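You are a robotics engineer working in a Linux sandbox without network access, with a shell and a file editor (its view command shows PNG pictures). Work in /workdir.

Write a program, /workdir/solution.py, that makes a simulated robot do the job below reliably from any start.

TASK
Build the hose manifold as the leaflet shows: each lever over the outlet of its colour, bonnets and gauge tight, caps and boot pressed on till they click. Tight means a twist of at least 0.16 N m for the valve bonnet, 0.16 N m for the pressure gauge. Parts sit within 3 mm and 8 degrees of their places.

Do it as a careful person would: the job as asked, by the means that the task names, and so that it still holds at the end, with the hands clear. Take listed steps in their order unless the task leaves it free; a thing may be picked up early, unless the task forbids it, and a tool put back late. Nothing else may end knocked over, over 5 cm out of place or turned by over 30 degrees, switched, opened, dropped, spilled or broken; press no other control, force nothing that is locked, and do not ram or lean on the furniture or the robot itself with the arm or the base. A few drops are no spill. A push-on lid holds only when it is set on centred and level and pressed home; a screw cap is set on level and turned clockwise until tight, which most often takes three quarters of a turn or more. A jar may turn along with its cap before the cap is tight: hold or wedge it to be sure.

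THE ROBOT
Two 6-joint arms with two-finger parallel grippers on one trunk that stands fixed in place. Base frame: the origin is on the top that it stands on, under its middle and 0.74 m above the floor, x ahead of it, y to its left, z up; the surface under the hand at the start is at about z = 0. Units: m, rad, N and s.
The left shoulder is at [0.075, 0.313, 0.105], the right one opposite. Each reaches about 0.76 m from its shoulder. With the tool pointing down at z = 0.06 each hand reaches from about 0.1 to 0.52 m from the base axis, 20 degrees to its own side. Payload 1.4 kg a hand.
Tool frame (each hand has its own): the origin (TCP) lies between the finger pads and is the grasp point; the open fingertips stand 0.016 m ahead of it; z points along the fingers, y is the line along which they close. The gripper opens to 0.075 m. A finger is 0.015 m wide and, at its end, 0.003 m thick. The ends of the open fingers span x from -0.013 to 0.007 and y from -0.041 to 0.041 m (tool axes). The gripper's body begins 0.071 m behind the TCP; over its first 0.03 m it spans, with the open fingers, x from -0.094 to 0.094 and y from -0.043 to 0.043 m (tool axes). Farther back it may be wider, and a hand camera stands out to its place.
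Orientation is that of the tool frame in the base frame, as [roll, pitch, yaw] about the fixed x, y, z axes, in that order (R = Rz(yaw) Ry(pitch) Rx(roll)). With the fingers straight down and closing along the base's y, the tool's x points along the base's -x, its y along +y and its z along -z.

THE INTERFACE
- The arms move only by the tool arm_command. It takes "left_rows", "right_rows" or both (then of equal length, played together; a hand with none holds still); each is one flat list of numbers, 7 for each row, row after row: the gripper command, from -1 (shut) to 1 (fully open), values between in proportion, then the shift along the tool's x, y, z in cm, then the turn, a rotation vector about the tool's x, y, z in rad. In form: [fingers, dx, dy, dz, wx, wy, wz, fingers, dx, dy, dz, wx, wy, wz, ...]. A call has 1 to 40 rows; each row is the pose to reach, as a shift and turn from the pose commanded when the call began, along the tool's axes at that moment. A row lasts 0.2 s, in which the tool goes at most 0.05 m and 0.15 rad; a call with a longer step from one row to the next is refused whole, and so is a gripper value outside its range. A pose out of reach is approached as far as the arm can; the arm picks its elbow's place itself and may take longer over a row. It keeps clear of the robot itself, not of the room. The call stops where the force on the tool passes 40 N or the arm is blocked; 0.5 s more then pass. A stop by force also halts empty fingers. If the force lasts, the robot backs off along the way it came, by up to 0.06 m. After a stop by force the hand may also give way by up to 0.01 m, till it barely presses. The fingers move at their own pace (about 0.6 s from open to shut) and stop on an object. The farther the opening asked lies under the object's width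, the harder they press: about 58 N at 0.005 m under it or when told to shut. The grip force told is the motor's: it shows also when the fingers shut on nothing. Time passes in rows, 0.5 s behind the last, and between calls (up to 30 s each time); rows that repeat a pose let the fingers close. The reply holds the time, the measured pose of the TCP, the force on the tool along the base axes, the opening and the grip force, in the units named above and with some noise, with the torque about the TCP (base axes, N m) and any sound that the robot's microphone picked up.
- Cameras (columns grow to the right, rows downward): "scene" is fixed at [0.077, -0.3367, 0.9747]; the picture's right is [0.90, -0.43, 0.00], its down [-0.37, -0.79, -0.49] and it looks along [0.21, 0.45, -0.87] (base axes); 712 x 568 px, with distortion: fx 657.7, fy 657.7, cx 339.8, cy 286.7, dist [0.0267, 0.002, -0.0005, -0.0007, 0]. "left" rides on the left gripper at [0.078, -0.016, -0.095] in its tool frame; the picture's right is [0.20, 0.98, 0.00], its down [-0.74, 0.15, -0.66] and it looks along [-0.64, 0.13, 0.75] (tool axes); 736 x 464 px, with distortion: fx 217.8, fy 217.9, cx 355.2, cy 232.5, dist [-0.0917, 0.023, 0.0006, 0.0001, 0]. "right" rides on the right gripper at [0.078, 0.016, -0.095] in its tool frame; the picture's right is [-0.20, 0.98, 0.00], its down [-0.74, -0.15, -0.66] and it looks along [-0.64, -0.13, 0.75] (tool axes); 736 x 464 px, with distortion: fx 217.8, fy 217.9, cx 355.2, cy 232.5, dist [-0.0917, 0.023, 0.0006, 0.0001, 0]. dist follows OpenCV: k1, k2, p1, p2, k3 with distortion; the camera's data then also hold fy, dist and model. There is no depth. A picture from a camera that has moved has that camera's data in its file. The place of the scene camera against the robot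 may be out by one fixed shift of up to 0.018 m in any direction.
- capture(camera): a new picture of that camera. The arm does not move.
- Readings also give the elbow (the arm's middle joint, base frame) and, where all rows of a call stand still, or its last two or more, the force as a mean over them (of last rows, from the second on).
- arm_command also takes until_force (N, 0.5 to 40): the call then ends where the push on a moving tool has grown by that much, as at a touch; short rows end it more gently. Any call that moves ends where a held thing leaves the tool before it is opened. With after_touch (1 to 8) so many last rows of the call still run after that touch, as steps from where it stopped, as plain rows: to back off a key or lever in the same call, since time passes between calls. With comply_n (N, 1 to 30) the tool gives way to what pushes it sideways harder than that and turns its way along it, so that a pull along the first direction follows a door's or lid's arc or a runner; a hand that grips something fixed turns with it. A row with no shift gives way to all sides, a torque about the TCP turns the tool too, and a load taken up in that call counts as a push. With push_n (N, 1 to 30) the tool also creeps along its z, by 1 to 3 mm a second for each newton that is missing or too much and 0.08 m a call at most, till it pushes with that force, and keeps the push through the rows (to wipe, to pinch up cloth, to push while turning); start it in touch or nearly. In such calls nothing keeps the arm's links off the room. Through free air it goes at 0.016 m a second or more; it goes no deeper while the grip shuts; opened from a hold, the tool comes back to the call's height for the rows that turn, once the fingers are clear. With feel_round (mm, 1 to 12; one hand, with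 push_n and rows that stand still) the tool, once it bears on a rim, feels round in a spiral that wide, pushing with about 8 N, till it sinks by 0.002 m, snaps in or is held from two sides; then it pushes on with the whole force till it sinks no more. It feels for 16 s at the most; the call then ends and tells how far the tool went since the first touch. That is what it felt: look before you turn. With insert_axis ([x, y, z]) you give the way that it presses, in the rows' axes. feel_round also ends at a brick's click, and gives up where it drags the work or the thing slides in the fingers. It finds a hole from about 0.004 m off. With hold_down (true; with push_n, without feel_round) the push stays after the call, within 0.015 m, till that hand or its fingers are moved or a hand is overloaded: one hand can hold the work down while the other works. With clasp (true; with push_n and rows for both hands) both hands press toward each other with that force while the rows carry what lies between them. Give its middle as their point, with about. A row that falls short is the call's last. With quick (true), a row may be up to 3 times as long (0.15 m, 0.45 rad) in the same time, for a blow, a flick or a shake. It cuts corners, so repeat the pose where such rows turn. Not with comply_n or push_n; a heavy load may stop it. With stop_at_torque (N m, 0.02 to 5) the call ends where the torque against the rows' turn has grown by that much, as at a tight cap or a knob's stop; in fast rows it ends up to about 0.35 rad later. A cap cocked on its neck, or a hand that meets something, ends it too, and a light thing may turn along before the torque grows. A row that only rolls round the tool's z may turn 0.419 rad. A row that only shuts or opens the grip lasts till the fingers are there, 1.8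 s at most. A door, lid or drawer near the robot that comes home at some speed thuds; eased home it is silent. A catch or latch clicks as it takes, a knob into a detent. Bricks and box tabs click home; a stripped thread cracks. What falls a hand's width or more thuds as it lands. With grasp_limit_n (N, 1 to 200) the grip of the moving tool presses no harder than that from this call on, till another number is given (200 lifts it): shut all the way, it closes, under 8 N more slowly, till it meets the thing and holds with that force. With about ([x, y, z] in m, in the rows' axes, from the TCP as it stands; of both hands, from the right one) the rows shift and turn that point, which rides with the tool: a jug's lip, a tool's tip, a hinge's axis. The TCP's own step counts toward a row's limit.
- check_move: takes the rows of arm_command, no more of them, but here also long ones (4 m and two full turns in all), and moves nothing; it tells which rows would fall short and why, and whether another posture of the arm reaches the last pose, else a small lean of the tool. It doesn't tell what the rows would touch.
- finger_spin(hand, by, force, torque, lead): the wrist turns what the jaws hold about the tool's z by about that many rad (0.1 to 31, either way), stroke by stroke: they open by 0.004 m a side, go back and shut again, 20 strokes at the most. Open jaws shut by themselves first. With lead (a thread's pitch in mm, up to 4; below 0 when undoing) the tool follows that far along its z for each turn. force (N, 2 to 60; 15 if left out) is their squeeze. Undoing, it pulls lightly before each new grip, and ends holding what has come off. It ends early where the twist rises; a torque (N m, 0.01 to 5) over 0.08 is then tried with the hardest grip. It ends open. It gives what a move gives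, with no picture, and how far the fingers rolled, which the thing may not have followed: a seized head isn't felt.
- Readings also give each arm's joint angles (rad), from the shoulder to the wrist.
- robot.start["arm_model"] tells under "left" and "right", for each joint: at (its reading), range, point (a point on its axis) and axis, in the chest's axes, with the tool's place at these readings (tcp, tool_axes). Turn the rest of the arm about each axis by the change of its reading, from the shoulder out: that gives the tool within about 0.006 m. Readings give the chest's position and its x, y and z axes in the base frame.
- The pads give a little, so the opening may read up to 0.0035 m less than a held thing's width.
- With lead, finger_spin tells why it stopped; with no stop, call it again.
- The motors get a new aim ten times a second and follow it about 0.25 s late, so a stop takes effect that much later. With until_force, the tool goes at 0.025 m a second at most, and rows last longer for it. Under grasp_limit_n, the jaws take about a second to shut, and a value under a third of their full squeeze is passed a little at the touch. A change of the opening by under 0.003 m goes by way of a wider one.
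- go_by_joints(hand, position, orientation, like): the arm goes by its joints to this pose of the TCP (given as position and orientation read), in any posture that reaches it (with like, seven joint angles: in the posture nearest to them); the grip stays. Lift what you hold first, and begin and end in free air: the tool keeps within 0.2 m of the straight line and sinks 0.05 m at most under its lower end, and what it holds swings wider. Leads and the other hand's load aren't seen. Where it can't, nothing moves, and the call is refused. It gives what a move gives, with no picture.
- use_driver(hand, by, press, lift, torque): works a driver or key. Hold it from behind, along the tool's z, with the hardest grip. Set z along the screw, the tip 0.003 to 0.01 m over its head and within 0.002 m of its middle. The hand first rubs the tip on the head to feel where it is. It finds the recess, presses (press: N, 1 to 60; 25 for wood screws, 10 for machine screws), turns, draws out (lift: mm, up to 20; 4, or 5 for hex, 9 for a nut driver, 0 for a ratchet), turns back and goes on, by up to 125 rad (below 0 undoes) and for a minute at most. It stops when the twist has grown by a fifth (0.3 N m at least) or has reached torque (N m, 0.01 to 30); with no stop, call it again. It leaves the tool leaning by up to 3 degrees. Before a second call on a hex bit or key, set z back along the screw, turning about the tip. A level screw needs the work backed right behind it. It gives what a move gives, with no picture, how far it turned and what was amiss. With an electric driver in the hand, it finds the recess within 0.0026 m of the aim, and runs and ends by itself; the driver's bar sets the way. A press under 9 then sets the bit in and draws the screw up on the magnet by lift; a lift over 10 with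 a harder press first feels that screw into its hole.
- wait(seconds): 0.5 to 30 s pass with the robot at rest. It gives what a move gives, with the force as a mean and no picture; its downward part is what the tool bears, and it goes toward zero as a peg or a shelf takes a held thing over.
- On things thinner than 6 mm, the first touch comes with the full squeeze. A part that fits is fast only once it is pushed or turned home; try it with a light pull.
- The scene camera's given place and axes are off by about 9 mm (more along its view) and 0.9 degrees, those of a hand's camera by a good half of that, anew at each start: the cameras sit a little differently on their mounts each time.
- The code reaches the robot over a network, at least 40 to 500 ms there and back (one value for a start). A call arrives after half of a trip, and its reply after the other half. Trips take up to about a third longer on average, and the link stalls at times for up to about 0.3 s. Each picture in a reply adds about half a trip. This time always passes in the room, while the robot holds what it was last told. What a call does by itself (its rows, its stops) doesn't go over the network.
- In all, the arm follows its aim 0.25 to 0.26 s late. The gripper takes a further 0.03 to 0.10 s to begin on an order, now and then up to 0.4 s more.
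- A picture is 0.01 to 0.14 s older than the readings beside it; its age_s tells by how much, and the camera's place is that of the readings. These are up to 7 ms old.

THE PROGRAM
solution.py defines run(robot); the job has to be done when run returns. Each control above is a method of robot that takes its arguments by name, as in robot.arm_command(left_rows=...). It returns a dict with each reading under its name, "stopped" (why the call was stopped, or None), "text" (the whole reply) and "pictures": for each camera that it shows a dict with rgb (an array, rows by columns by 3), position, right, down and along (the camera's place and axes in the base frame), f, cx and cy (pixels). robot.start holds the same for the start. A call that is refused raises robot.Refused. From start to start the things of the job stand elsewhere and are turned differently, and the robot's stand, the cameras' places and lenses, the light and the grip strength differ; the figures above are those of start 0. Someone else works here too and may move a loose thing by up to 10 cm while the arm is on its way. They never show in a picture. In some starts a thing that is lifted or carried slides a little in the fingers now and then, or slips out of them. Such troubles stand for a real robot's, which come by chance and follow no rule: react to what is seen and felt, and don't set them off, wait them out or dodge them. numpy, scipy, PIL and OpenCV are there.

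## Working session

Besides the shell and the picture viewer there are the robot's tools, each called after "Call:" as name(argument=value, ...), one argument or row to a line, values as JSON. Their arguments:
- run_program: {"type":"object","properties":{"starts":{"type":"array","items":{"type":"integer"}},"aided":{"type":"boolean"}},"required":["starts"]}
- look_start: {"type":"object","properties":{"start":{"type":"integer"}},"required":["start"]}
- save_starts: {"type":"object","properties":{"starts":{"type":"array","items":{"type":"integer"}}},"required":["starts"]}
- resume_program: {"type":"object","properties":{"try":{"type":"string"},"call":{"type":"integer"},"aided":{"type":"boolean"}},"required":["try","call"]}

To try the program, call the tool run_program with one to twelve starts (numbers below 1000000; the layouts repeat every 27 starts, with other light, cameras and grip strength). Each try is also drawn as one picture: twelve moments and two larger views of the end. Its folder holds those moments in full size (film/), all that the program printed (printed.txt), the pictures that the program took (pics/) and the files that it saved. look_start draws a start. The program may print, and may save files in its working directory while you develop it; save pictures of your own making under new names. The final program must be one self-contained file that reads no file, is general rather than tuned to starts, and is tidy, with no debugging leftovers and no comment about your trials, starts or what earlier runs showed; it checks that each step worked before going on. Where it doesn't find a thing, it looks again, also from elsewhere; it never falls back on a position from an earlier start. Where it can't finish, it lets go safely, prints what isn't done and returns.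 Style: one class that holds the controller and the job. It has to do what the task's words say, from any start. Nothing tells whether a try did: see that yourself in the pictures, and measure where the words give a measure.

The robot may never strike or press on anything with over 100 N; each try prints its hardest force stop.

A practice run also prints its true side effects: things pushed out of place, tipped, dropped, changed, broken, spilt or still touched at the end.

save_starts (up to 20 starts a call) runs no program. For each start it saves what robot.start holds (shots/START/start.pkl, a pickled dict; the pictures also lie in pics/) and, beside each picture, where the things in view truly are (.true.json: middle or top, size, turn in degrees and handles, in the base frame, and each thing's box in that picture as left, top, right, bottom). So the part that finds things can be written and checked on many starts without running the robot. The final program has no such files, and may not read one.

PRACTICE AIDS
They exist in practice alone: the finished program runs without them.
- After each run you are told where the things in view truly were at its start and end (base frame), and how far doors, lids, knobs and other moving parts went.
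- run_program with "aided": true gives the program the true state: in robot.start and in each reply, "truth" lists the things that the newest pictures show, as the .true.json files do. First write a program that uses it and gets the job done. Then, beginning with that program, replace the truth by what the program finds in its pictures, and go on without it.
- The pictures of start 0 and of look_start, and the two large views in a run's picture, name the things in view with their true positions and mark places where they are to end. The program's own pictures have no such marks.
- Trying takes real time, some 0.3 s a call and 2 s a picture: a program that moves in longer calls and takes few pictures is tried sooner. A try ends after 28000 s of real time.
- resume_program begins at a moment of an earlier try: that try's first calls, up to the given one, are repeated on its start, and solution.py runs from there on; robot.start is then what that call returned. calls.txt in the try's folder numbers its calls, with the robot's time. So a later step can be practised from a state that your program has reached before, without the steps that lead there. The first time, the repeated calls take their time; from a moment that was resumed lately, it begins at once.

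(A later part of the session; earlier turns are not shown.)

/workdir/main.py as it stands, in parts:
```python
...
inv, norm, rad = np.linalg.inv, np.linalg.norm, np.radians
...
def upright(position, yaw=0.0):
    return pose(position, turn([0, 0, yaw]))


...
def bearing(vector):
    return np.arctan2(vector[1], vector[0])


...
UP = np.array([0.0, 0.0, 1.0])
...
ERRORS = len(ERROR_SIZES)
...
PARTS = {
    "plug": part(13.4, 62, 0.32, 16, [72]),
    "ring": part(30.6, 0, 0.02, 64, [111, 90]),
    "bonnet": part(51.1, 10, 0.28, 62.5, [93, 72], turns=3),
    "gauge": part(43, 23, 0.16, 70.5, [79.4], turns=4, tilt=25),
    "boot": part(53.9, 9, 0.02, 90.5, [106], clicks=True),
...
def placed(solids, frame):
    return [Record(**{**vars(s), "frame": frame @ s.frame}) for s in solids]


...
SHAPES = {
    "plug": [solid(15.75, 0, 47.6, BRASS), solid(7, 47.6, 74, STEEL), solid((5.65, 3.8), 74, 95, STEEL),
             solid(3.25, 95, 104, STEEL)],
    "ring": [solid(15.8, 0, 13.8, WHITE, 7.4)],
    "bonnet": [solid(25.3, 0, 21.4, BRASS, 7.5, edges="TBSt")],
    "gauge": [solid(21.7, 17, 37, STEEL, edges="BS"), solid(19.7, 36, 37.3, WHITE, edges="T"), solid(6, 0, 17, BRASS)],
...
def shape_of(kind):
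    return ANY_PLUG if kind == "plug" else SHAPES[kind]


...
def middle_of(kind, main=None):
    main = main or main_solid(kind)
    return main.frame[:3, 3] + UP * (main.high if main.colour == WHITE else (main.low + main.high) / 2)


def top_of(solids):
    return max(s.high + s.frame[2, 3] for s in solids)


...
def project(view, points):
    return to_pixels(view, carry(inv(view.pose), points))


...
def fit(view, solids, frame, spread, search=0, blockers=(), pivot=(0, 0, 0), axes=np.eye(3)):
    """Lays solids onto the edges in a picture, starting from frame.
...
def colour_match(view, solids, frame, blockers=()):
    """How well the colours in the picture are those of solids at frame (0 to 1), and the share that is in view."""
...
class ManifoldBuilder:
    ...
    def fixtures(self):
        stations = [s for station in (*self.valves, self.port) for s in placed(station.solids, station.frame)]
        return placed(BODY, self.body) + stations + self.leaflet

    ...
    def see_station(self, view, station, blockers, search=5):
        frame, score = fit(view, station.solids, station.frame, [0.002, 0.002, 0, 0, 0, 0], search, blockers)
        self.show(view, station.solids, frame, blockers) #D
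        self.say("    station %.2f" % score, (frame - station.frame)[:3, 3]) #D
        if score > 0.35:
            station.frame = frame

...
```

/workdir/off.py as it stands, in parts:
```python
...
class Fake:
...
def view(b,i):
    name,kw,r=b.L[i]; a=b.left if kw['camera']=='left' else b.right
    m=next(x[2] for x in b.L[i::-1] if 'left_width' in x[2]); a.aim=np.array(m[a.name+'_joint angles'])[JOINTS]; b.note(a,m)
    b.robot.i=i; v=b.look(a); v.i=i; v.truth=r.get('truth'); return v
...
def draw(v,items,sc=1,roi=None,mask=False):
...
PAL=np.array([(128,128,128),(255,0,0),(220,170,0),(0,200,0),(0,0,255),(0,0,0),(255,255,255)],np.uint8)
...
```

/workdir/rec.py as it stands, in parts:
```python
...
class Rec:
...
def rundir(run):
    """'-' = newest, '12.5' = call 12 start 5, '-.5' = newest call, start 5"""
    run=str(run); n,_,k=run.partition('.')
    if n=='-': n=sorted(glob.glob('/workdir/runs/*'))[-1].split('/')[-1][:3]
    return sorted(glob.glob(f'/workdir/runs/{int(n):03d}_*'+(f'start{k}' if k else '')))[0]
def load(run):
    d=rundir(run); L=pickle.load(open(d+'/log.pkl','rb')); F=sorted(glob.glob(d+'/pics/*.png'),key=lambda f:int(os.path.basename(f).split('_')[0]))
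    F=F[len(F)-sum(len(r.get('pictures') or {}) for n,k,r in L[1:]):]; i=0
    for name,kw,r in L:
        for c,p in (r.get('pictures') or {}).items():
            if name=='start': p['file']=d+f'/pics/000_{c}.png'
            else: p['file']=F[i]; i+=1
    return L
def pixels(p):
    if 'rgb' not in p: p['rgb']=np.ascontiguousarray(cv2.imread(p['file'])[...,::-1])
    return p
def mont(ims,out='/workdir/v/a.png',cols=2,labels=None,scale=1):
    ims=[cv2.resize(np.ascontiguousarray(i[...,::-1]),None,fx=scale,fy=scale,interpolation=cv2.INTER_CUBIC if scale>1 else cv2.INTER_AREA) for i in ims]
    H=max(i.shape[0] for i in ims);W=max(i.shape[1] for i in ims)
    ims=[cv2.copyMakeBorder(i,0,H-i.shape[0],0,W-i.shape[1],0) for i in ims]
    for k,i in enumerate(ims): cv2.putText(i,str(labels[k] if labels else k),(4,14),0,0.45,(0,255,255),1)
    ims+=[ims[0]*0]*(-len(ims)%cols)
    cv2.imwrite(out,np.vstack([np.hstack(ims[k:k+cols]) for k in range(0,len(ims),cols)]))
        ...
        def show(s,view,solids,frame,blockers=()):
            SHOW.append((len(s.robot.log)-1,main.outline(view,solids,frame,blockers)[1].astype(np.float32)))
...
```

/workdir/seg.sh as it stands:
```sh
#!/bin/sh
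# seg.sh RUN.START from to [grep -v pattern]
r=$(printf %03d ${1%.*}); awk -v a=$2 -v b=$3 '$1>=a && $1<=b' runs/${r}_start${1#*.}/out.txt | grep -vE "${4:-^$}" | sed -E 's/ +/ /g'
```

```bash
cd /workdir; for k in 28 32 33 34 37 40 47 48 49 50; do echo "-- $k"; a=$(grep -m1 "===== plug" runs/035_start$k/out.txt | cut -d' ' -f1); b=$(grep -m1 "===== bonnet\|FAILED" runs/035_start$k/out.txt | cut -d' ' -f1); ./seg.sh 35.$k $a $b "steer|>>|held|station|touch|look1|lowered|checkpoint|check " | cut -c1-100 | sed -E 's/heading 0.0.*//' | head -32; done
```

```text
-- 28
63 votes [[63.0, 1.0, 0.0], [0.0, 97.0, 0.0], [0.0, 0.0, 76.0]]
63 leaflet [595.4 230.5] 0.17
63 errors [1.6 7.0 1.7 -20.4 28.8 29.6] [2.8 0.3 7.4 4.5 2.4 4.8] [0.6 9.3 -6.3 13.9 -21.8 29.3] [-0
63 body [391.4 195.5 0.0] -0.4178 ['green', 'yellow', 'blue']
63 things plug 6.0 5.8 3.8 | ring 4.6 3.5 2.6 | bonnet 9.5 5.6 5.4 | gauge 3.2 | boot 11.0 | collar 
63 ===== plug yellow t=128 real=363
63 pick plug left [642.3 549.4 23.8] yaw 0 tilt 46 skew 0 room 13 relay
65 not seen
65 pick plug left [175.3 535.6 23.8] yaw 0 tilt 10 skew 0 room 39 direct
69 look2 [-0.7 0.6 -0.0] 0.79 depth z 0.2
72 width 0.0132 [8.3 -0.3 61.4]
81 peck plug 72 0 (0, 0) [-0.6 0.3 -9.2] lag [8.7]
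85 CHECK plug 0.80 [-0.1 0.2 -1.1] 
85 TRUTH plug [0.393, 0.191, 0.068] 4 0 [0.016, 0.12]
85 ===== ring yellow t=202 real=406
85 pick ring left [506.1 557.7 13.8] yaw 0 tilt 16 skew 0 room 11 direct
89 look2 [1.3 -1.7 -0.0] 0.53 depth z 1.6
94 TOUCH left 2.4 r 0.51 [-0.8 -1.2 0.3]
95 width 0.0309 [1.8 0.0 1.8]
97 SLID
107 peck ring 111 0 (0, 0) [0.1 0.3 -9.6] lag [19.5]
111 peck ring 90 0 (0, 0) [0.8 0.4 -8.5] lag [22.9]
114 CHECK ring 0.83 [0.0 0.0 5.2] 
114 TRUTH ring [0.394, 0.191, 0.076] 163 4 [0.068, 0.085]
114 ===== bonnet yellow t=243 real=439
114 pick bonnet left [530.9 430.9 10.7] yaw 0 tilt 13 skew 0 room 16 direct
-- 32
63 votes [[76.0, 1.0, 0.0], [0.0, 106.0, 0.0], [0.0, 0.0, 86.0]]
63 leaflet [625.3 206.7] 0.24
63 errors [10.8 18.1 -4.1 -59.8 29.4 21.9] [-2.7 0.0 -2.1 -4.6 -5.2 -0.3] [9.5 2.1 -17.5 -1.7 19.9 -
63 body [409.3 206.7 0.0] -0.4459 ['green', 'yellow', 'blue']
63 things plug 5.7 3.1 2.7 | ring 3.6 3.1 2.1 | bonnet 7.8 5.5 5.4 | gauge 4.0L | boot 6.3 | collar 
63 ===== plug yellow t=125 real=343
63 pick plug left [539.4 448.7 23.8] yaw -15 tilt 19 skew 0 room 13 direct
67 look2 [-0.5 0.2 0.0] 0.68 depth z 0.8
75 width 0.0135 [18.0 0.3 58.4]
89 peck plug 72 0 (0, 0) [0.5 0.3 -5.8] lag [16.4]
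93 CHECK plug 0.33 [0.0 0.3 -0.3] 
93 TRUTH plug [0.399, 0.207, 0.068] -114 0 [0.016, 0.12]
93 ===== ring yellow t=200 real=388
93 pick ring left [549.1 606.3 13.8] yaw 0 tilt 31 skew 0 room 17 direct
97 look2 [1.1 0.6 0.0] 0.49 depth z 2.4
101 TOUCH left 4.9 r 0.57 [-6.5 -3.3 0.2]
111 TOUCH left 4.7 r 0.57 [1.4 -2.2 0.4]
112 width 0.03 [2.0 0.0 3.7]
120 SLID
123 peck ring 111 0 (0, 0) [0.1 0.3 -11.2] lag [11.2]
126 peck ring 90 0 (0, 0) [0.2 0.2 -10.1] lag [15.1]
129 CHECK ring 0.75 [-0.1 0.0 6.3] 
129 TRUTH ring [0.4, 0.207, 0.077] 22 4 [0.068, 0.085]
134 width 0.0405 [0.6 -0.0 2.9]
135 TROUBLE the fingers did not get hold of the ring
138 CHECK ring 0.83 [-0.1 0.3 6.3] 
138 TRUTH ring [0.4, 0.207, 0.077] 22 4 [0.068, 0.085]
144 width 0.0405 [0.6 -0.0 2.9]
145 TROUBLE the fingers did not get hold of the ring
148 CHECK ring 0.77 [-0.2 0.3 6.4] 
148 TRUTH ring [0.4, 0.207, 0.077] 22 4 [0.068, 0.085]
154 width 0.0402 [0.6 -0.0 2.9]
-- 33
63 votes [[72.0, 14.0, 0.0], [0.0, 73.0, 0.0], [0.0, 17.0, 45.0]]
63 leaflet [604.5 260.1] 0.20
63 errors [2.4 14.4 4.7 25.8 -2.4 13.4] [-0.2 2.9 -4.2 -0.9 -1.5 -5.0] [2.3 11.7 -5.7 54.3 16.5 1.9]
63 body [444.5 255.1 0.0] -93.11 ['green', 'yellow', 'blue']
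63 things plug 4.3 3.8 2.9 0.5L | ring 4.7 3.3 2.6 | bonnet 6.1 5.2 4.6 | gauge 2.0 | boot 7.3 | col
63 ===== plug green t=124 real=325
63 pick plug left [669.7 577.7 23.8] yaw 0 tilt 55 skew 0 room 16 relay
67 look2 [5.4 3.2 -0.0] 0.61 depth z 3.1
70 width 0.0133 [49.7 -0.3 37.8]
72 put down plug [140.0 620.0 0.0] 0 [0.0 0.0 1000.0]
80 pick plug left [140.3 622.9 23.8] yaw 0 tilt 19 skew 0 room 97 direct
84 look2 [-0.2 0.2 0.0] 0.82 depth z 0.1
87 width 0.0133 [18.0 0.0 59.9]
108 peck plug 72 0 (0, 0) [-1.5 0.2 -11.5] lag [14.0]
112 CHECK plug 0.63 [0.1 -0.3 1.6] 
112 TRUTH plug [0.552, 0.25, 0.068] 98 0 [0.016, 0.12]
112 ===== ring green t=231 real=397
112 pick ring left [619.2 641.1 13.8] yaw 0 tilt 43 skew 0 room 5 relay
114 not seen
114 pick ring left [518.6 492.4 13.8] yaw 0 tilt 19 skew 0 room 29 direct
118 look2 [-1.8 -1.1 0.0] 0.60 depth z 0.7
123 TOUCH left 1.1 r 0.50 [-0.9 0.2 0.2]
124 width 0.0308 [1.5 0.0 2.4]
134 pull 14.5 [10.9, -2.0, 4.6]
141 peck ring 111 0 (0, 0) [-0.8 -0.3 -12.6] lag [20.9]
150 peck ring 90 0 (0, 0) [-1.2 0.1 -9.4] lag [26.1]
153 CHECK ring 0.27 [-0.1 0.1 15.2] 
153 TRUTH ring [0.552, 0.25, 0.071] -13 0 [0.064, 0.078]
159 width 0.013 [1.0 -0.0 2.8]
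160 TROUBLE the fingers did not get hold of the ring
163 CHECK ring 0.19 [-0.1 0.1 13.4] 
163 TRUTH ring [0.55, 0.25, 0.071] 3 0 [0.064, 0.078]
-- 34
63 votes [[69.0, 1.0, 0.0], [0.0, 95.0, 0.0], [0.0, 0.0, 87.0]]
63 leaflet [618.1 251.0] 0.21
63 errors [-2.6 9.3 -0.1 -40.2 -34.8 1.1] [5.8 -0.8 4.4 -0.8 -6.9 -1.2] [-2.4 -7.4 -10.3 -24.9 -16.4
63 body [440.1 311.0 0.0] 3.04 ['green', 'yellow', 'blue']
63 things plug 3.9 3.5 2.9 | ring 5.0 3.5 2.2 | bonnet 5.1 5.0 4.5 | gauge 1.5L | boot 5.9 | collar 
63 ===== plug blue t=119 real=304
64 pick plug left [159.5 331.5 23.8] yaw 30 tilt 10 skew 0 room 48 direct
68 look2 failed
72 look2 failed
72 look2 [0.0 -0.0 0.0] 0.63 depth z -0.7
75 width 0.0133 [3.0 -4.0 62.1]
91 peck plug 72 0 (0, 0) [-0.1 -0.2 -8.6] lag [9.6]
95 CHECK plug 0.77 [0.1 0.4 -0.7] 
95 TRUTH plug [0.436, 0.217, 0.068] 80 0 [0.016, 0.12]
95 ===== ring blue t=195 real=358
95 drag ring left [567.4 752.0 13.8] [-67.2 -59.9 -0.0] 40 90
101 dragged to [502.2 691.2 16.5] [7.1, 5.4, 6.4]
103 pick ring left [501.3 690.0 13.8] yaw 15 tilt 31 skew 0 room 13 direct
105 pick ring left [509.9 700.2 13.8] yaw 0 tilt 31 skew 0 room 8 direct
109 look2 [1.6 -1.4 -0.0] 0.53 depth z 0.1
114 TOUCH left 3.2 r 0.59 [-6.2 -4.9 0.1]
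123 TOUCH left 2.2 r 0.60 [2.5 0.7 0.4]
124 width 0.0289 [-0.0 0.0 4.9]
125 TROUBLE the fingers did not get hold of the ring
129 CHECK ring 0.01 [0.1 0.4 46.9] 
129 TRUTH ring [0.259, 0.173, 0.007] -87 0 [0.0, 0.014]
131 CHECK ring 0.01 [-0.1 0.1 36.7] 
131 TRUTH ring [0.259, 0.173, 0.007] -87 0 [0.0, 0.014]
131 pick ring left [510.0 698.8 13.8] yaw 0 tilt 31 skew 0 room 8 direct
135 look2 failed
139 look2 [-2.1 -1.1 -0.0] 0.58 depth z -2.3
145 TOUCH left 0.0 r 0.60 [-3.1 -1.6 0.1]
-- 37
63 votes [[50.0, 12.0, 0.0], [0.0, 63.0, 0.0], [0.0, 0.0, 51.0]]
63 leaflet [618.0 205.0] 0.18
63 errors [5.6 14.6 -6.7 -21.4 -4.9 -15.6] [5.0 -0.2 2.5 1.7 12.7 -10.7] [4.2 18.8 -16.3 43.7 27.8 -
63 body [460.0 220.0 0.0] 91.55 ['green', 'yellow', 'blue']
63 things plug 6.5 5.2 4.4 | ring 3.5 3.1 2.6 | bonnet 8.5 6.1 4.3 | gauge 3.7 | boot 4.7 | collar 7
63 ===== plug yellow t=118 real=336
63 pick plug left [524.6 588.8 23.8] yaw 0 tilt 28 skew 0 room 14 direct
67 look2 [-0.5 1.4 0.0] 0.85 depth z 2.1
70 width 0.0134 [27.3 -0.7 55.8]
82 peck plug 72 0 (0, 0) [0.2 0.2 -7.3] lag [9.6]
86 CHECK plug 0.49 [0.0 -0.2 0.9] 
86 TRUTH plug [0.459, 0.221, 0.068] -120 0 [0.016, 0.12]
86 ===== ring yellow t=182 real=376
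86 pick ring left [486.5 666.5 13.8] yaw 0 tilt 28 skew 0 room 15 direct
90 look2 [3.7 -0.3 -0.0] 0.52 depth z 1.5
95 TOUCH left 5.5 r 0.55 [-6.6 -7.4 0.0]
102 TOUCH left 5.8 r 0.55 [-0.6 -0.7 0.3]
103 width 0.03 [2.5 0.0 3.1]
105 SLID
117 peck ring 111 0 (0, 0) [-0.4 -0.3 -9.4] lag [21.0]
122 peck ring 90 0 (0, 0) [-0.8 0.0 -9.6] lag [20.3]
125 CHECK ring 0.69 [-0.2 0.4 0.9] 
125 TRUTH ring [0.459, 0.221, 0.071] -76 0 [0.064, 0.078]
125 ===== bonnet yellow t=229 real=414
125 pick bonnet left [442.4 532.4 10.7] yaw -30 tilt 10 skew 0 room 15 direct
-- 40
63 votes [[87.0, 2.0, 0.0], [0.0, 107.0, 0.0], [0.0, 0.0, 91.0]]
63 leaflet [615.7 222.2] 0.22
63 errors [4.9 16.7 -1.8 -17.0 28.7 -17.3] [1.0 -1.3 16.0 4.4 -1.7 -6.6] [5.2 18.1 -16.7 -24.0 8.6 1
63 body [447.7 202.2 0.0] 2.758 ['green', 'yellow', 'blue']
63 things plug 5.3 4.3 1.5 | ring 5.1 3.7 2.4 | bonnet 7.0 6.7 3.5 | gauge 2.4 | boot 4.2 | collar 6
63 ===== plug green t=120 real=328
69 pick plug left [150.1 293.4 23.8] yaw 15 tilt 10 skew 0 room 41 direct
71 not seen
71 pick plug left [566.2 457.3 23.8] yaw 0 tilt 25 skew 0 room 17 direct
75 look2 [1.2 -1.2 0.0] 0.77 depth z 1.5
78 width 0.0133 [25.2 0.7 56.3]
90 peck plug 72 0 (0, 0) [-0.9 -0.1 -7.3] lag [10.5]
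94 CHECK plug 0.62 [0.1 0.2 0.6] 
94 TRUTH plug [0.439, 0.293, 0.068] -132 0 [0.016, 0.12]
94 ===== ring green t=191 real=378
94 pick ring left [261.2 394.8 13.8] yaw -15 tilt 10 skew 0 room 14 direct
98 look2 [-0.7 -0.6 0.0] 0.50 depth z 1.4
103 TOUCH left 2.3 r 0.22 [-0.2 -0.6 0.5]
104 width 0.031 [0.5 0.0 1.0]
106 SLID
115 peck ring 111 0 (0, 0) [-0.2 0.2 -8.9] lag [23.3]
121 peck ring 90 0 (0, 0) [-1.4 0.5 -7.4] lag [27.3]
124 CHECK ring 0.59 [-0.5 0.1 0.3] 
124 TRUTH ring [0.439, 0.293, 0.071] -121 0 [0.064, 0.078]
124 ===== bonnet green t=228 real=412
-- 47
63 votes [[50.0, 6.0, 0.0], [0.0, 85.0, 0.0], [0.0, 0.0, 77.0]]
63 leaflet [547.8 220.3] 0.24
63 errors [1.4 16.8 -2.8 40.6 5.7 -46.2] [-1.0 1.1 -2.0 -3.0 12.9 6.3] [2.3 20.6 -11.4 20.6 15.2 -74
63 body [345.8 270.3 0.0] -6.377 ['green', 'yellow', 'blue']
63 things plug 5.3 3.2 2.9 | ring 3.7 2.5 1.1 | bonnet 4.8 4.8 2.7 | gauge 3.8 | boot 6.8 | collar 6
63 ===== plug blue t=149 real=358
63 pick plug left [524.1 471.9 23.8] yaw 0 tilt 16 skew 0 room 13 direct
67 look2 [-1.1 0.1 0.0] 0.65 depth z 0.7
69 width 0.0133 [14.3 0.6 60.7]
80 peck plug 72 0 (0, 0) [-1.3 0.1 -9.6] lag [6.4]
84 CHECK plug 0.52 [0.0 0.1 0.8] 
84 TRUTH plug [0.342, 0.173, 0.068] -29 0 [0.016, 0.12]
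84 ===== ring blue t=222 real=403
84 pick ring left [610.3 550.5 13.8] yaw 0 tilt 31 skew 0 room 5 direct
88 look2 failed
92 look2 failed
92 look2 [-0.1 -0.0 0.0] 0.63 depth z 2.7
102 TOUCH left 5.8 r 0.60 [-4.8 -3.9 0.1]
106 TOUCH left 2.4 r 0.60 [4.9 4.0 0.4]
107 width 0.0284 [-3.4 0.0 6.6]
108 TROUBLE the fingers did not get hold of the ring
112 CHECK ring 0.04 [-0.0 0.0 35.3] 
112 TRUTH ring [0.428, 0.437, 0.007] 68 0 [0.0, 0.014]
114 CHECK ring 0.02 [0.1 -0.3 34.0] 
114 TRUTH ring [0.428, 0.437, 0.007] 68 0 [0.0, 0.014]
114 pick ring left [609.8 550.1 13.8] yaw 0 tilt 31 skew 0 room 5 direct
118 look2 failed
122 look2 failed
122 look2 [-0.0 0.0 -0.0] 0.58 depth z 0.7
132 TOUCH left 1.0 r 0.60 [-1.0 -1.6 0.1]
133 width 0.031 [3.7 0.0 3.1]
145 peck ring 111 0 (0, 0) [-0.3 0.2 -8.8] lag [16.8]
-- 48
63 votes [[81.0, 3.0, 0.0], [0.0, 97.0, 0.0], [0.0, 0.0, 107.0]]
63 leaflet [559.3 35.1] 0.24
63 errors [-10.3 19.0 -7.0 18.2 -62.1 -10.9] [2.2 2.9 -7.2 0.2 -1.6 -2.1] [-9.0 8.9 -11.8 -8.2 -2.1 
63 body [381.3 75.1 0.0] -0.5281 ['green', 'yellow', 'blue']
63 things plug 7.1 6.8 4.3 | ring 4.1 3.7 3.6 | bonnet 7.4 7.2 6.8 | gauge 2.3 | boot 5.5 | collar 6
63 ===== plug blue t=129 real=360
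63 pick plug left [260.0 186.5 23.8] yaw 0 tilt 16 skew 0 room 24 direct
67 look2 [-0.3 -0.5 0.0] 0.71 depth z -0.2
70 width 0.0133 [13.1 0.2 60.5]
78 peck plug 72 0 (0, 0) [-0.1 0.3 -9.8] lag [6.2]
82 CHECK plug 0.66 [0.2 0.2 1.1] 
82 TRUTH plug [0.38, -0.015, 0.068] 42 0 [0.016, 0.12]
82 ===== ring blue t=192 real=393
88 pick ring left [176.1 448.1 13.8] yaw 15 tilt 13 skew 0 room 32 direct
92 look2 failed
96 look2 failed
96 look2 [-0.0 -0.1 0.0] 0.67 depth z 1.8
101 TOUCH left 4.3 r 0.19 [-0.0 -2.6 0.4]
102 width 0.0306 [2.7 0.0 1.2]
107 SLID
116 peck ring 111 0 (0, 0) [0.1 0.3 -7.9] lag [26.8]
125 peck ring 90 0 (0, 0) [-0.2 0.7 -10.8] lag [17.2]
128 CHECK ring 0.63 [-0.5 0.1 1.6] 
128 TRUTH ring [0.38, -0.015, 0.071] 98 0 [0.064, 0.078]
128 ===== bonnet blue t=255 real=442
-- 49
63 votes [[75.0, 0.0, 0.0], [0.0, 104.0, 0.0], [0.0, 0.0, 87.0]]
63 leaflet [618.6 208.0] 0.22
63 errors [-3.1 10.8 -5.2 -51.1 -14.0 -27.6] [1.3 0.3 9.4 -8.0 1.9 -4.8] [-4.6 6.5 0.6 1.3 -20.7 -0.
63 body [430.6 238.0 0.0] -11.04 ['green', 'yellow', 'blue']
63 things plug 5.1 4.9 3.5 | ring 2.3 2.1 1.6 | bonnet 5.0 4.3 4.0 | gauge 3.3 | boot 8.6 | collar 7
63 ===== plug blue t=133 real=342
64 pick plug left [167.0 320.5 23.8] yaw 30 tilt 10 skew 0 room 49 direct
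68 look2 [-1.0 0.1 0.0] 0.69 depth z -0.7
71 width 0.0133 [3.5 -3.8 62.2]
86 peck plug 72 0 (0, 0) [0.2 -0.1 -8.0] lag [11.8]
90 CHECK plug 0.65 [0.2 0.6 -0.8] 
90 TRUTH plug [0.409, 0.142, 0.068] 58 0 [0.016, 0.12]
90 ===== ring blue t=207 real=388
90 pick ring left [346.1 654.8 13.8] yaw 0 tilt 10 skew 0 room 30 direct
94 look2 failed
98 look2 failed
98 look2 [0.0 -0.0 0.0] 0.66 depth z 2.3
104 TOUCH left 2.3 r 0.45 [-0.7 -0.7 0.2]
105 width 0.0306 [1.2 0.0 1.2]
113 pull 7.4 [1.2, -1.0, -3.0]
118 peck ring 111 0 (0, 0) [-0.7 0.0 -10.5] lag [18.8]
121 peck ring 90 0 (0, 0) [-1.1 0.4 -9.8] lag [21.3]
124 CHECK ring 0.78 [-0.5 0.0 7.0] 
124 TRUTH ring [0.409, 0.142, 0.076] 72 5 [0.068, 0.085]
131 width 0.0402 [0.6 -0.0 2.9]
132 TROUBLE the fingers did not get hold of the ring
135 CHECK ring 0.83 [-0.2 0.0 6.1] 
135 TRUTH ring [0.409, 0.142, 0.076] 72 5 [0.067, 0.085]
141 width 0.0404 [0.6 -0.0 2.9]
142 TROUBLE the fingers did not get hold of the ring
145 CHECK ring 0.81 [-0.1 0.0 6.4] 
145 TRUTH ring [0.409, 0.142, 0.076] 72 5 [0.067, 0.085]
-- 50
63 votes [[88.0, 0.0, 0.0], [0.0, 95.0, 0.0], [0.0, 0.0, 96.0]]
63 leaflet [609.1 314.8] 0.24
63 errors [-8.3 8.4 9.2 42.6 -6.4 21.0] [4.0 -3.8 -5.7 -0.3 -0.4 -4.2] [-6.2 13.3 -15.3 9.3 -26.6 7.
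63 body [423.1 264.8 0.0] 4.579 ['green', 'yellow', 'blue']
63 things plug 4.3 4.2 3.5 | ring 5.2 3.3 3.0 | bonnet 9.7 8.0 5.1 | gauge 2.5 | boot 6.4 | collar 8
63 ===== plug yellow t=137 real=337
63 pick plug left [512.5 773.8 23.8] yaw 0 tilt 49 skew 0 room 14 relay
65 not seen
66 pick plug left [113.7 422.0 23.8] yaw 30 tilt 10 skew 0 room 48 direct
70 look2 [-0.4 -0.4 0.0] 0.86 depth z -0.2
73 width 0.0133 [5.5 -2.6 61.4]
83 peck plug 72 0 (0, 0) [-1.7 -0.4 -8.5] lag [11.3]
87 CHECK plug 0.66 [0.0 0.5 -1.7] 
87 TRUTH plug [0.43, 0.261, 0.068] -132 0 [0.016, 0.12]
87 ===== ring yellow t=215 real=391
87 pick ring left [312.5 692.7 13.8] yaw 0 tilt 10 skew 0 room 27 direct
91 look2 [1.7 -0.1 0.0] 0.55 depth z 2.2
97 TOUCH left 3.7 r 0.46 [-1.1 -2.2 0.2]
98 width 0.0303 [2.6 0.0 1.0]
107 peck ring 111 0 (0, 0) [-2.0 0.2 -10.9] lag [17.6]
113 peck ring 90 0 (0, 0) [-2.6 -0.0 -9.3] lag [21.0]
116 CHECK ring 0.69 [-0.3 0.0 -0.7] 
116 TRUTH ring [0.43, 0.261, 0.071] 103 0 [0.064, 0.078]
116 ===== bonnet yellow t=261 real=431
116 pick bonnet left [534.0 553.8 10.7] yaw 0 tilt 19 skew 0 room 11 direct
```

```bash
cd /workdir; export OMP_NUM_THREADS=1 OPENBLAS_NUM_THREADS=1; cat > vw.py <<'E'
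"""vw.py RUN.K:call[:x,y,half] ... -> raw pictures with overlays"""
from rec import *
ims=[];lab=[];cache={}
cols=int(sys.argv[1]); W=1440//cols
for a in sys.argv[2:]:
    r,i,*roi=a.split(':')
    if r not in cache: cache[r]=load(r),pickle.load(open(rundir(r)+'/show.pkl','rb'))
    L,S=cache[r]; base=L[0][1].get('base',0); i=min((j for j,x in enumerate(L) if x[0]=='capture'),key=lambda j:abs(j+base-int(i)))
    im=pixels(list(L[i][2]['pictures'].values())[0])['rgb']; P=[p for j,p in S if j==i and len(p)]; x=y=0
    if roi:
        v=eval(roi[0]); cx,cy,h=v if not np.isscalar(v) else (*((P[0].max(0)+P[0].min(0))/2 if P else (360,195)),v)
        x=int(np.clip(cx-h,0,736-2*h)); y=int(np.clip(cy-h,0,464-2*h)); im=im[y:y+2*h,x:x+2*h]
    sc=W/im.shape[1]; im=cv2.resize(im,None,fx=sc,fy=sc,interpolation=cv2.INTER_CUBIC if sc>1 else cv2.INTER_AREA)
    for k,px in enumerate(P):
        for p in px: cv2.circle(im,tuple(int(k) for k in np.round(((p-[x,y]+.5)*sc-.5)*16)),6,[(255,0,255),(0,255,255),(0,255,0)][k%3],-1,cv2.LINE_AA,4)
    ims.append(im); lab.append(f'{r}:{i+base}')
mont(ims,cols=cols,labels=lab)
E
python vw.py 3 35.28:65 35.33:114 35.40:71 35.50:65 35.34:68 35.47:88 35.48:92 35.49:94 35.33:153
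```

```text
(no output)
```

View /workdir/v/a.png

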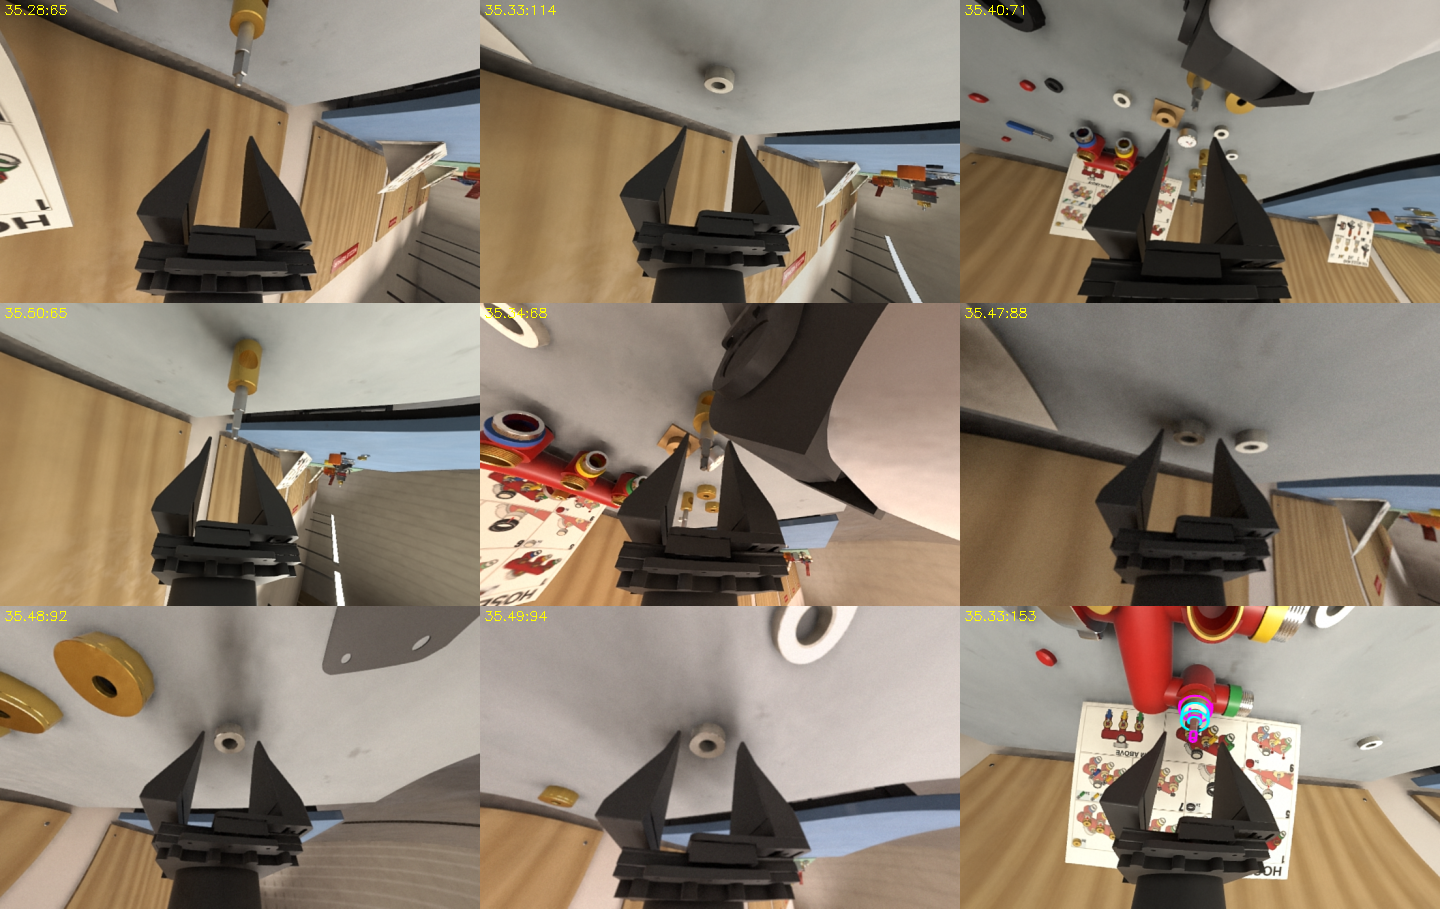

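```bash
cd /workdir; export OMP_NUM_THREADS=1 OPENBLAS_NUM_THREADS=1; ./seg.sh 35.28 95 104 "steer"; ./seg.sh 35.32 112 121 steer;  ./seg.sh 35.33 124 164 steer; python vw.py 6 35.28:97:50 35.28:99:50 35.28:103:50 35.32:114:50 35.32:116:50 35.32:120:50 35.37:105:50 35.40:106:50 35.48:107:50 35.33:126:50 35.33:128:50 35.33:136:50 35.33:153:50 35.33:163:50 35.33:165:50 35.32:93:50 35.37:86:50 35.32:129:50
```

```text
95 width 0.0309 [1.8 0.0 1.8]
97 SLID
97 held 0.83 [-1.5 0.5 5.3] axis [-47.0 -9.8]
99 held 0.81 [-1.5 0.6 5.3] axis [10.5 7.1]
99 station 0.72 [0.3 0.4 0.0]
102 held 0.87 [-1.5 0.7 5.2] axis [12.5 -2.7]
102 station 0.66 [-0.9 -0.7 0.0]
112 width 0.03 [2.0 0.0 3.7]
114 held 0.58 [1.1 -1.1 3.5] axis [23.8 12.9]
116 held 0.68 [1.3 -0.9 3.6] axis [10.2 -1.2]
116 station 0.70 [-0.5 -0.5 0.0]
120 SLID
120 held 0.82 [-3.4 0.6 8.9] axis [-29.1 -7.8]
120 station 0.71 [0.1 0.4 0.0]
124 width 0.0308 [1.5 0.0 2.4]
126 held 0.63 [1.3 0.1 2.4] axis [9.1 -1.5]
128 held 0.71 [1.3 -0.0 2.4] axis [2.8 2.3]
128 station 0.59 [-0.6 0.9 0.0]
134 pull 14.5 [10.9, -2.0, 4.6]
136 held 0.76 [1.3 -0.3 2.5] axis [-8.1 -5.1]
136 station 0.66 [-2.2 -0.9 0.0]
141 peck ring 111 0 (0, 0) [-0.8 -0.3 -12.6] lag [20.9]
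142 held 0.70 [1.3 -0.1 2.4] axis [38.3 -12.5]
142 station 0.68 [-0.6 -0.4 0.0]
150 peck ring 90 0 (0, 0) [-1.2 0.1 -9.4] lag [26.1]
153 station 0.61 [2.5 0.7 0.0]
153 CHECK ring 0.27 [-0.1 0.1 15.2] heading 0.0 0.09 0.08 0.27 0.05 -0.04 -0.10 -0.11
153 TRUTH ring [0.552, 0.25, 0.071] -13 0 [0.064, 0.078]
159 width 0.013 [1.0 -0.0 2.8]
160 TROUBLE the fingers did not get hold of the ring
163 station 0.71 [-3.2 -0.1 -0.0]
163 CHECK ring 0.19 [-0.1 0.1 13.4] heading 0.0 0.12 0.12 0.19 0.03 -0.03 -0.10 -0.13
163 TRUTH ring [0.55, 0.25, 0.071] 3 0 [0.064, 0.078]
```

View /workdir/v/a.png

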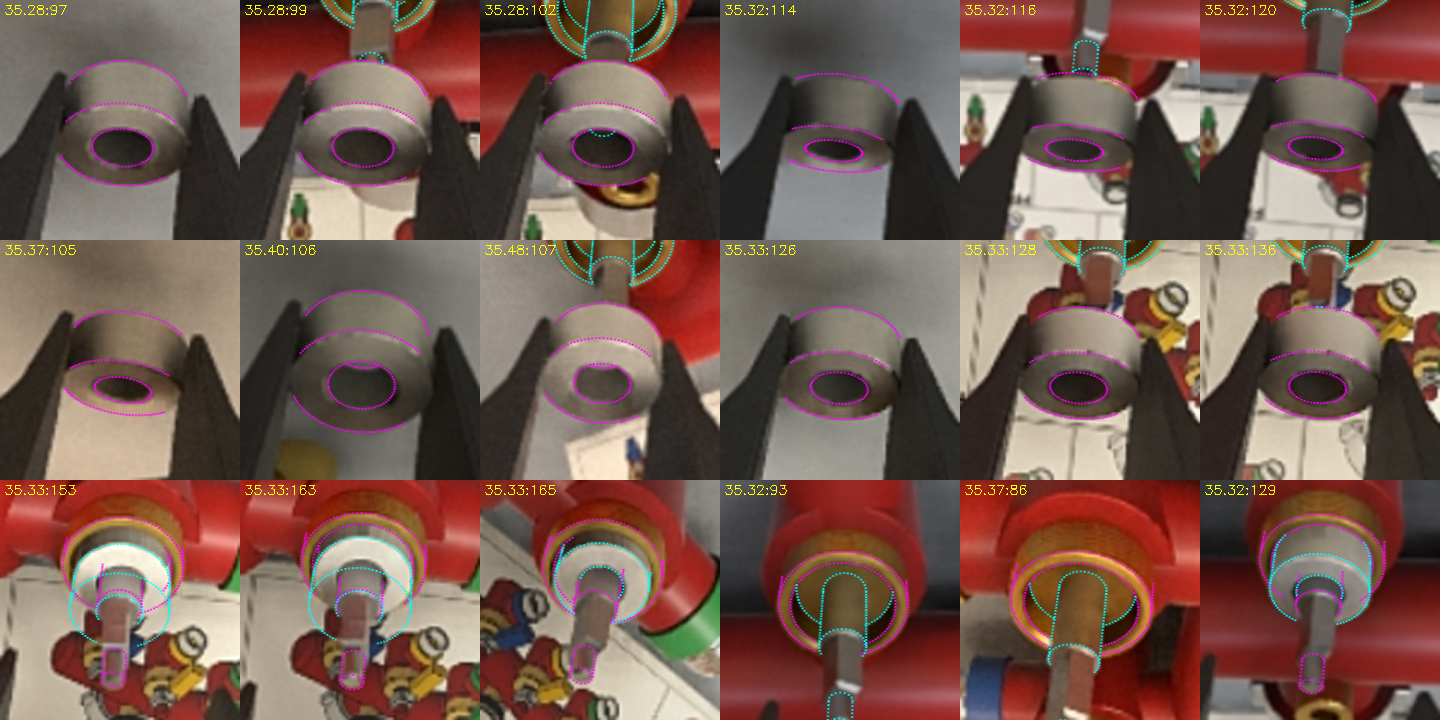

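```bash
cd /workdir; export OMP_NUM_THREADS=1 OPENBLAS_NUM_THREADS=1; cat > u7.py <<'E'
"""dataset of on-station checks"""
from off import *
import re
NEXT={'plug':'ring','ring':'bonnet','bonnet':'collar','collar':'lever','lever':'cap','gauge':'boot'}
def cases(runs):
    for run in runs:
        d=rundir(run); L=load(run); txt=open(d+'/out.txt').read().split('\n')
        for f in sorted(glob.glob(d+'/state_*_*.pkl')):
            kind,name=os.path.basename(f)[6:-4].split('_')
            b=ManifoldBuilder.__new__(ManifoldBuilder); b.__dict__.update(pickle.load(open(f,'rb'))); b.robot=Fake(L); b.L=L; b.say=b.show=lambda *a:0
            b.leaflet=getattr(b,'leaflet',[])
            for a in b.arms: a.errors=np.r_[a.errors,np.zeros(ERRORS-len(a.errors))]
            if L[b.base][0]!='capture': continue
            st=next(s for s in (*b.valves,b.port) if s.name==name); v=view(b,b.base)
            def stack(done):
                S=list(SHAPES['port' if name=='port' else 'seat'])
                for k in done: S+=placed(shape_of(k),upright(UP*PARTS[k].home,np.pi))
                return S
            done=list(st.done); st.solids=stack(done[:-1]); yield run,b,v,st,done[-1],True
            if kind in NEXT:
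                st.solids=stack(done); k=NEXT[kind]
                if k=='lever': k=name+' lever'; st.heading=bearing(-b.body[:3,0])
                yield run,b,v,st,k,False
def extra():
    b=None
RUNS=['31.%d'%k for k in (0,1,2,3,5,6)]+['35.%d'%k for k in (28,32,33,34,37,40,47,48,49,50)]
if __name__=='__main__':
    R={}
    for run,b,v,st,kind,pos in cases(RUNS):
        solids, home, fixed = shape_of(kind), PARTS[kind].home, b.fixtures()
        b.see_station(v, st, placed(solids, upright(st.frame[:3, 3] + UP * home, st.heading))); own = placed(st.solids, st.frame); F=[]
        for height in np.arange(home, top_of(st.solids) + 0.003, 0.009):
            frame, edges = fit(v, solids, upright(st.frame[:3, 3] + UP * height, st.heading),[0.0004, 0.0004, 0.004, 0, 0, 0.1 * ("lever" in kind)], 6, own)
            F.append((edges,colour_match(v, solids, frame, own + fixed[:1])[0],frame[2,3]-home))
        e=max(F); R.setdefault((kind.split()[-1],pos),[]).append('%.2f/%.2f/%.0f'%(e[0],e[1],e[2]*1000))
    for k in sorted(R): print(k,*sorted(R[k],reverse=not k[1])[:12])
E
python u7.py
```

```text
('bonnet', False) 0.45/0.67/55 0.35/0.12/2 0.32/0.35/-6 0.31/0.32/-7 0.31/0.26/-6 0.30/-0.06/38 0.29/0.26/-3 0.28/0.36/-8 0.28/0.30/-5 0.27/0.55/-1 0.27/0.50/-3 0.26/0.27/-6
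('bonnet', True) 0.27/0.05/35 0.33/0.15/39 0.49/0.85/44 0.50/0.90/44 0.51/0.90/0 0.62/0.91/0 0.70/0.82/-1 0.70/0.88/0 0.71/0.87/-1 0.71/0.89/-0 0.73/0.80/-0 0.74/0.80/-0
('boot', False) 0.36/-0.01/-2 0.31/-0.02/-2 0.30/-0.02/-2 0.23/0.00/5
('boot', True) 0.66/0.89/-3
('cap', False) 0.38/0.48/4 0.38/0.21/-1 0.26/0.34/2 0.25/0.19/-2 0.24/0.56/7
('cap', True) 0.78/0.97/-1 0.81/0.95/1
('collar', False) 0.33/-0.01/30 0.30/0.00/-1 0.30/-0.06/36 0.29/0.00/1 0.29/0.00/-3 0.29/0.00/-2 0.27/-0.08/-3 0.26/0.00/-3 0.26/0.00/-2 0.24/0.02/35 0.24/0.00/22 0.23/0.00/-2
('collar', True) 0.80/0.69/0 0.80/0.77/-1 0.82/0.75/-1 0.83/0.69/1 0.83/0.70/-1 0.84/0.75/-1 0.85/0.67/0 0.86/0.79/-2
('gauge', True) 0.70/0.51/1 0.76/0.22/1 0.76/0.60/1 0.79/0.65/-1
('lever', False) 0.22/0.08/-3 0.20/0.29/18 0.20/0.15/-4 0.18/0.14/-3 0.17/0.14/-2 0.17/0.13/-1 0.17/0.12/-2 0.17/0.04/19
('lever', True) 0.48/0.85/-0 0.57/0.86/-1 0.57/0.91/-2 0.59/0.88/-2 0.63/0.89/-2
('plug', True) 0.12/-0.44/7 0.12/0.00/22 0.38/0.38/14 0.39/0.92/54 0.45/0.72/48 0.53/0.99/1 0.57/1.00/1 0.58/0.54/-0 0.63/0.98/1 0.63/0.99/0 0.63/1.00/-1 0.64/0.98/-1
('ring', False) 0.53/0.00/-5 0.52/0.00/-5 0.51/0.01/-5 0.50/0.01/-6 0.48/0.00/-4 0.47/0.00/12 0.47/0.00/-4 0.46/0.00/3 0.46/0.00/-6 0.46/0.00/-5 0.46/-0.01/-5 0.45/0.00/-7
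('ring', True) 0.21/0.11/14 0.40/0.09/-0 0.41/0.00/-6 0.58/0.00/-8 0.67/0.87/0 0.68/0.91/1 0.70/0.77/1 0.70/0.80/0 0.72/0.93/-1 0.73/0.82/1 0.74/0.92/-1 0.75/0.88/2
```

```bash
cd /workdir; export OMP_NUM_THREADS=1 OPENBLAS_NUM_THREADS=1; cat > u8.py <<'E'
from u7 import *
ims=[];lab=[]
for run,b,v,st,kind,pos in cases(RUNS):
    solids, home, fixed = shape_of(kind), PARTS[kind].home, b.fixtures()
    b.see_station(v, st, placed(solids, upright(st.frame[:3, 3] + UP * home, st.heading))); own = placed(st.solids, st.frame); F=[]
    for height in np.arange(home, top_of(st.solids) + 0.003, 0.009):
        frame, edges = fit(v, solids, upright(st.frame[:3, 3] + UP * height, st.heading),[0.0004, 0.0004, 0.004, 0, 0, 0.1 * ("lever" in kind)], 6, own)
        F.append((edges,colour_match(v, solids, frame, own + fixed[:1])[0],frame))
    e=max(F,key=lambda f:f[0])
    if (pos and (e[0]<0.55 or e[1]<0.4)) or (not pos and e[0]*e[1]>0.14):
        px=project(v,st.frame[:3,3]+UP*(home+0.02)); ims.append(draw(v,[(solids,e[2],'',own),(st.solids,st.frame)],1.5,(px[0]-80,px[1]-80,160,160))); lab.append('%s %s %s %.2f/%.2f'%(run,kind[:4],'+-'[not pos],e[0],e[1]))
mont(ims,cols=6,labels=lab)
E
python u8.py
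```

```text
(no output)
```

View /workdir/v/a.png

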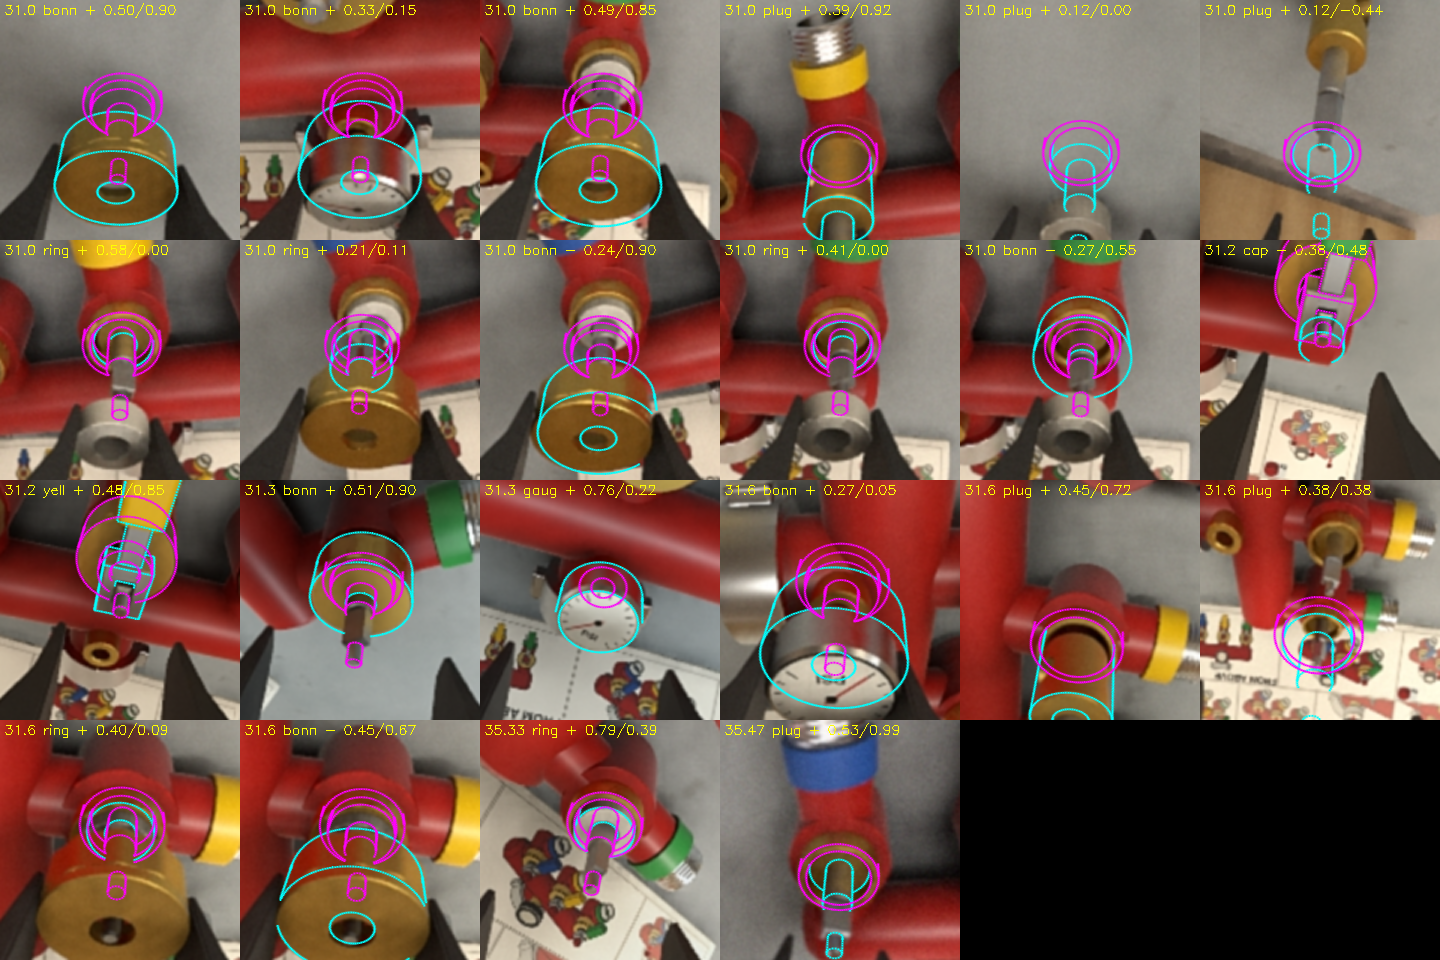

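```bash
cd /workdir; export OMP_NUM_THREADS=1 OPENBLAS_NUM_THREADS=1; cat > u9.py <<'E'
from off import *
def state(run,tag):
    L=load(run); b=ManifoldBuilder.__new__(ManifoldBuilder); b.__dict__.update(pickle.load(open(rundir(run)+f'/state_{tag}.pkl','rb'))); b.robot=Fake(L); b.L=L; b.say=b.show=lambda *a:0; return b
if __name__=='__main__':
  ims=[]
  for run,tag,i,P in (('35.50','survey',65,(.5125,.7738)),('35.33','plug_green',114,(.619,.641)),('35.47','plug_blue',88,(.61,.55)),('35.48','plug_blue',92,(.176,.448)),('35.49','plug_blue',94,(.346,.654)),('35.34','survey',68,(.1595,.3315))):
    b=state(run,tag); v=view(b,i); t=min(b.things,key=lambda t:norm(t.middle[:2]-P)); S=SHAPES[t.kind][:2]; items=[(S,t.frame)]
    for search in (6,20):
        f,e=fit(v,S,t.frame,[0.01,0.01,0.004,0.012,0.012,0],search,pivot=middle_of(t.kind)); print(run,search,'%.2f'%e,(1000*(f-t.frame)[:3,3]).round(1),np.round(colour_match(v,S,f),2))
    px=project(v,t.middle); roi=(px[0]-60,px[1]-60,120,120); ims.append(draw(v,items+[(S,f,'',())],2,roi))
    ims.append(draw(Record(image=PAL[v.colours].astype(np.float32),open=v.open),[],2,roi,mask=True))
  mont(ims,cols=6)
E
python u9.py
```

```text
35.50 6 0.21 [ 5.3  6.9 -2.3] [0.23 1.  ]
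35.50 20 0.19 [-6.7  3.5  2.9] [0.07 0.99]
35.33 6 0.10 [0.9 2.7 0.8] [-0.1  1. ]
35.33 20 0.24 [5.9 3.3 4. ] [-0.02  1.  ]
35.47 6 0.18 [1.7 1.2 3.2] [-0.27  1.  ]
35.47 20 0.49 [4.3 2.6 6.5] [-0.3  1. ]
35.48 6 0.56 [-1.6  0.9  1.3] [0.39 1.  ]
35.48 20 0.57 [-1.6  0.9  1.2] [0.39 1.  ]
35.49 6 0.57 [ 0.5 -2.2  2. ] [0.35 1.  ]
35.49 20 0.57 [ 0.5 -2.2  2. ] [0.35 1.  ]
35.34 6 0.51 [-1.6  1.5  1.3] [0.49 1.  ]
35.34 20 0.51 [-1.6  1.5  1.3] [0.49 1.  ]
```

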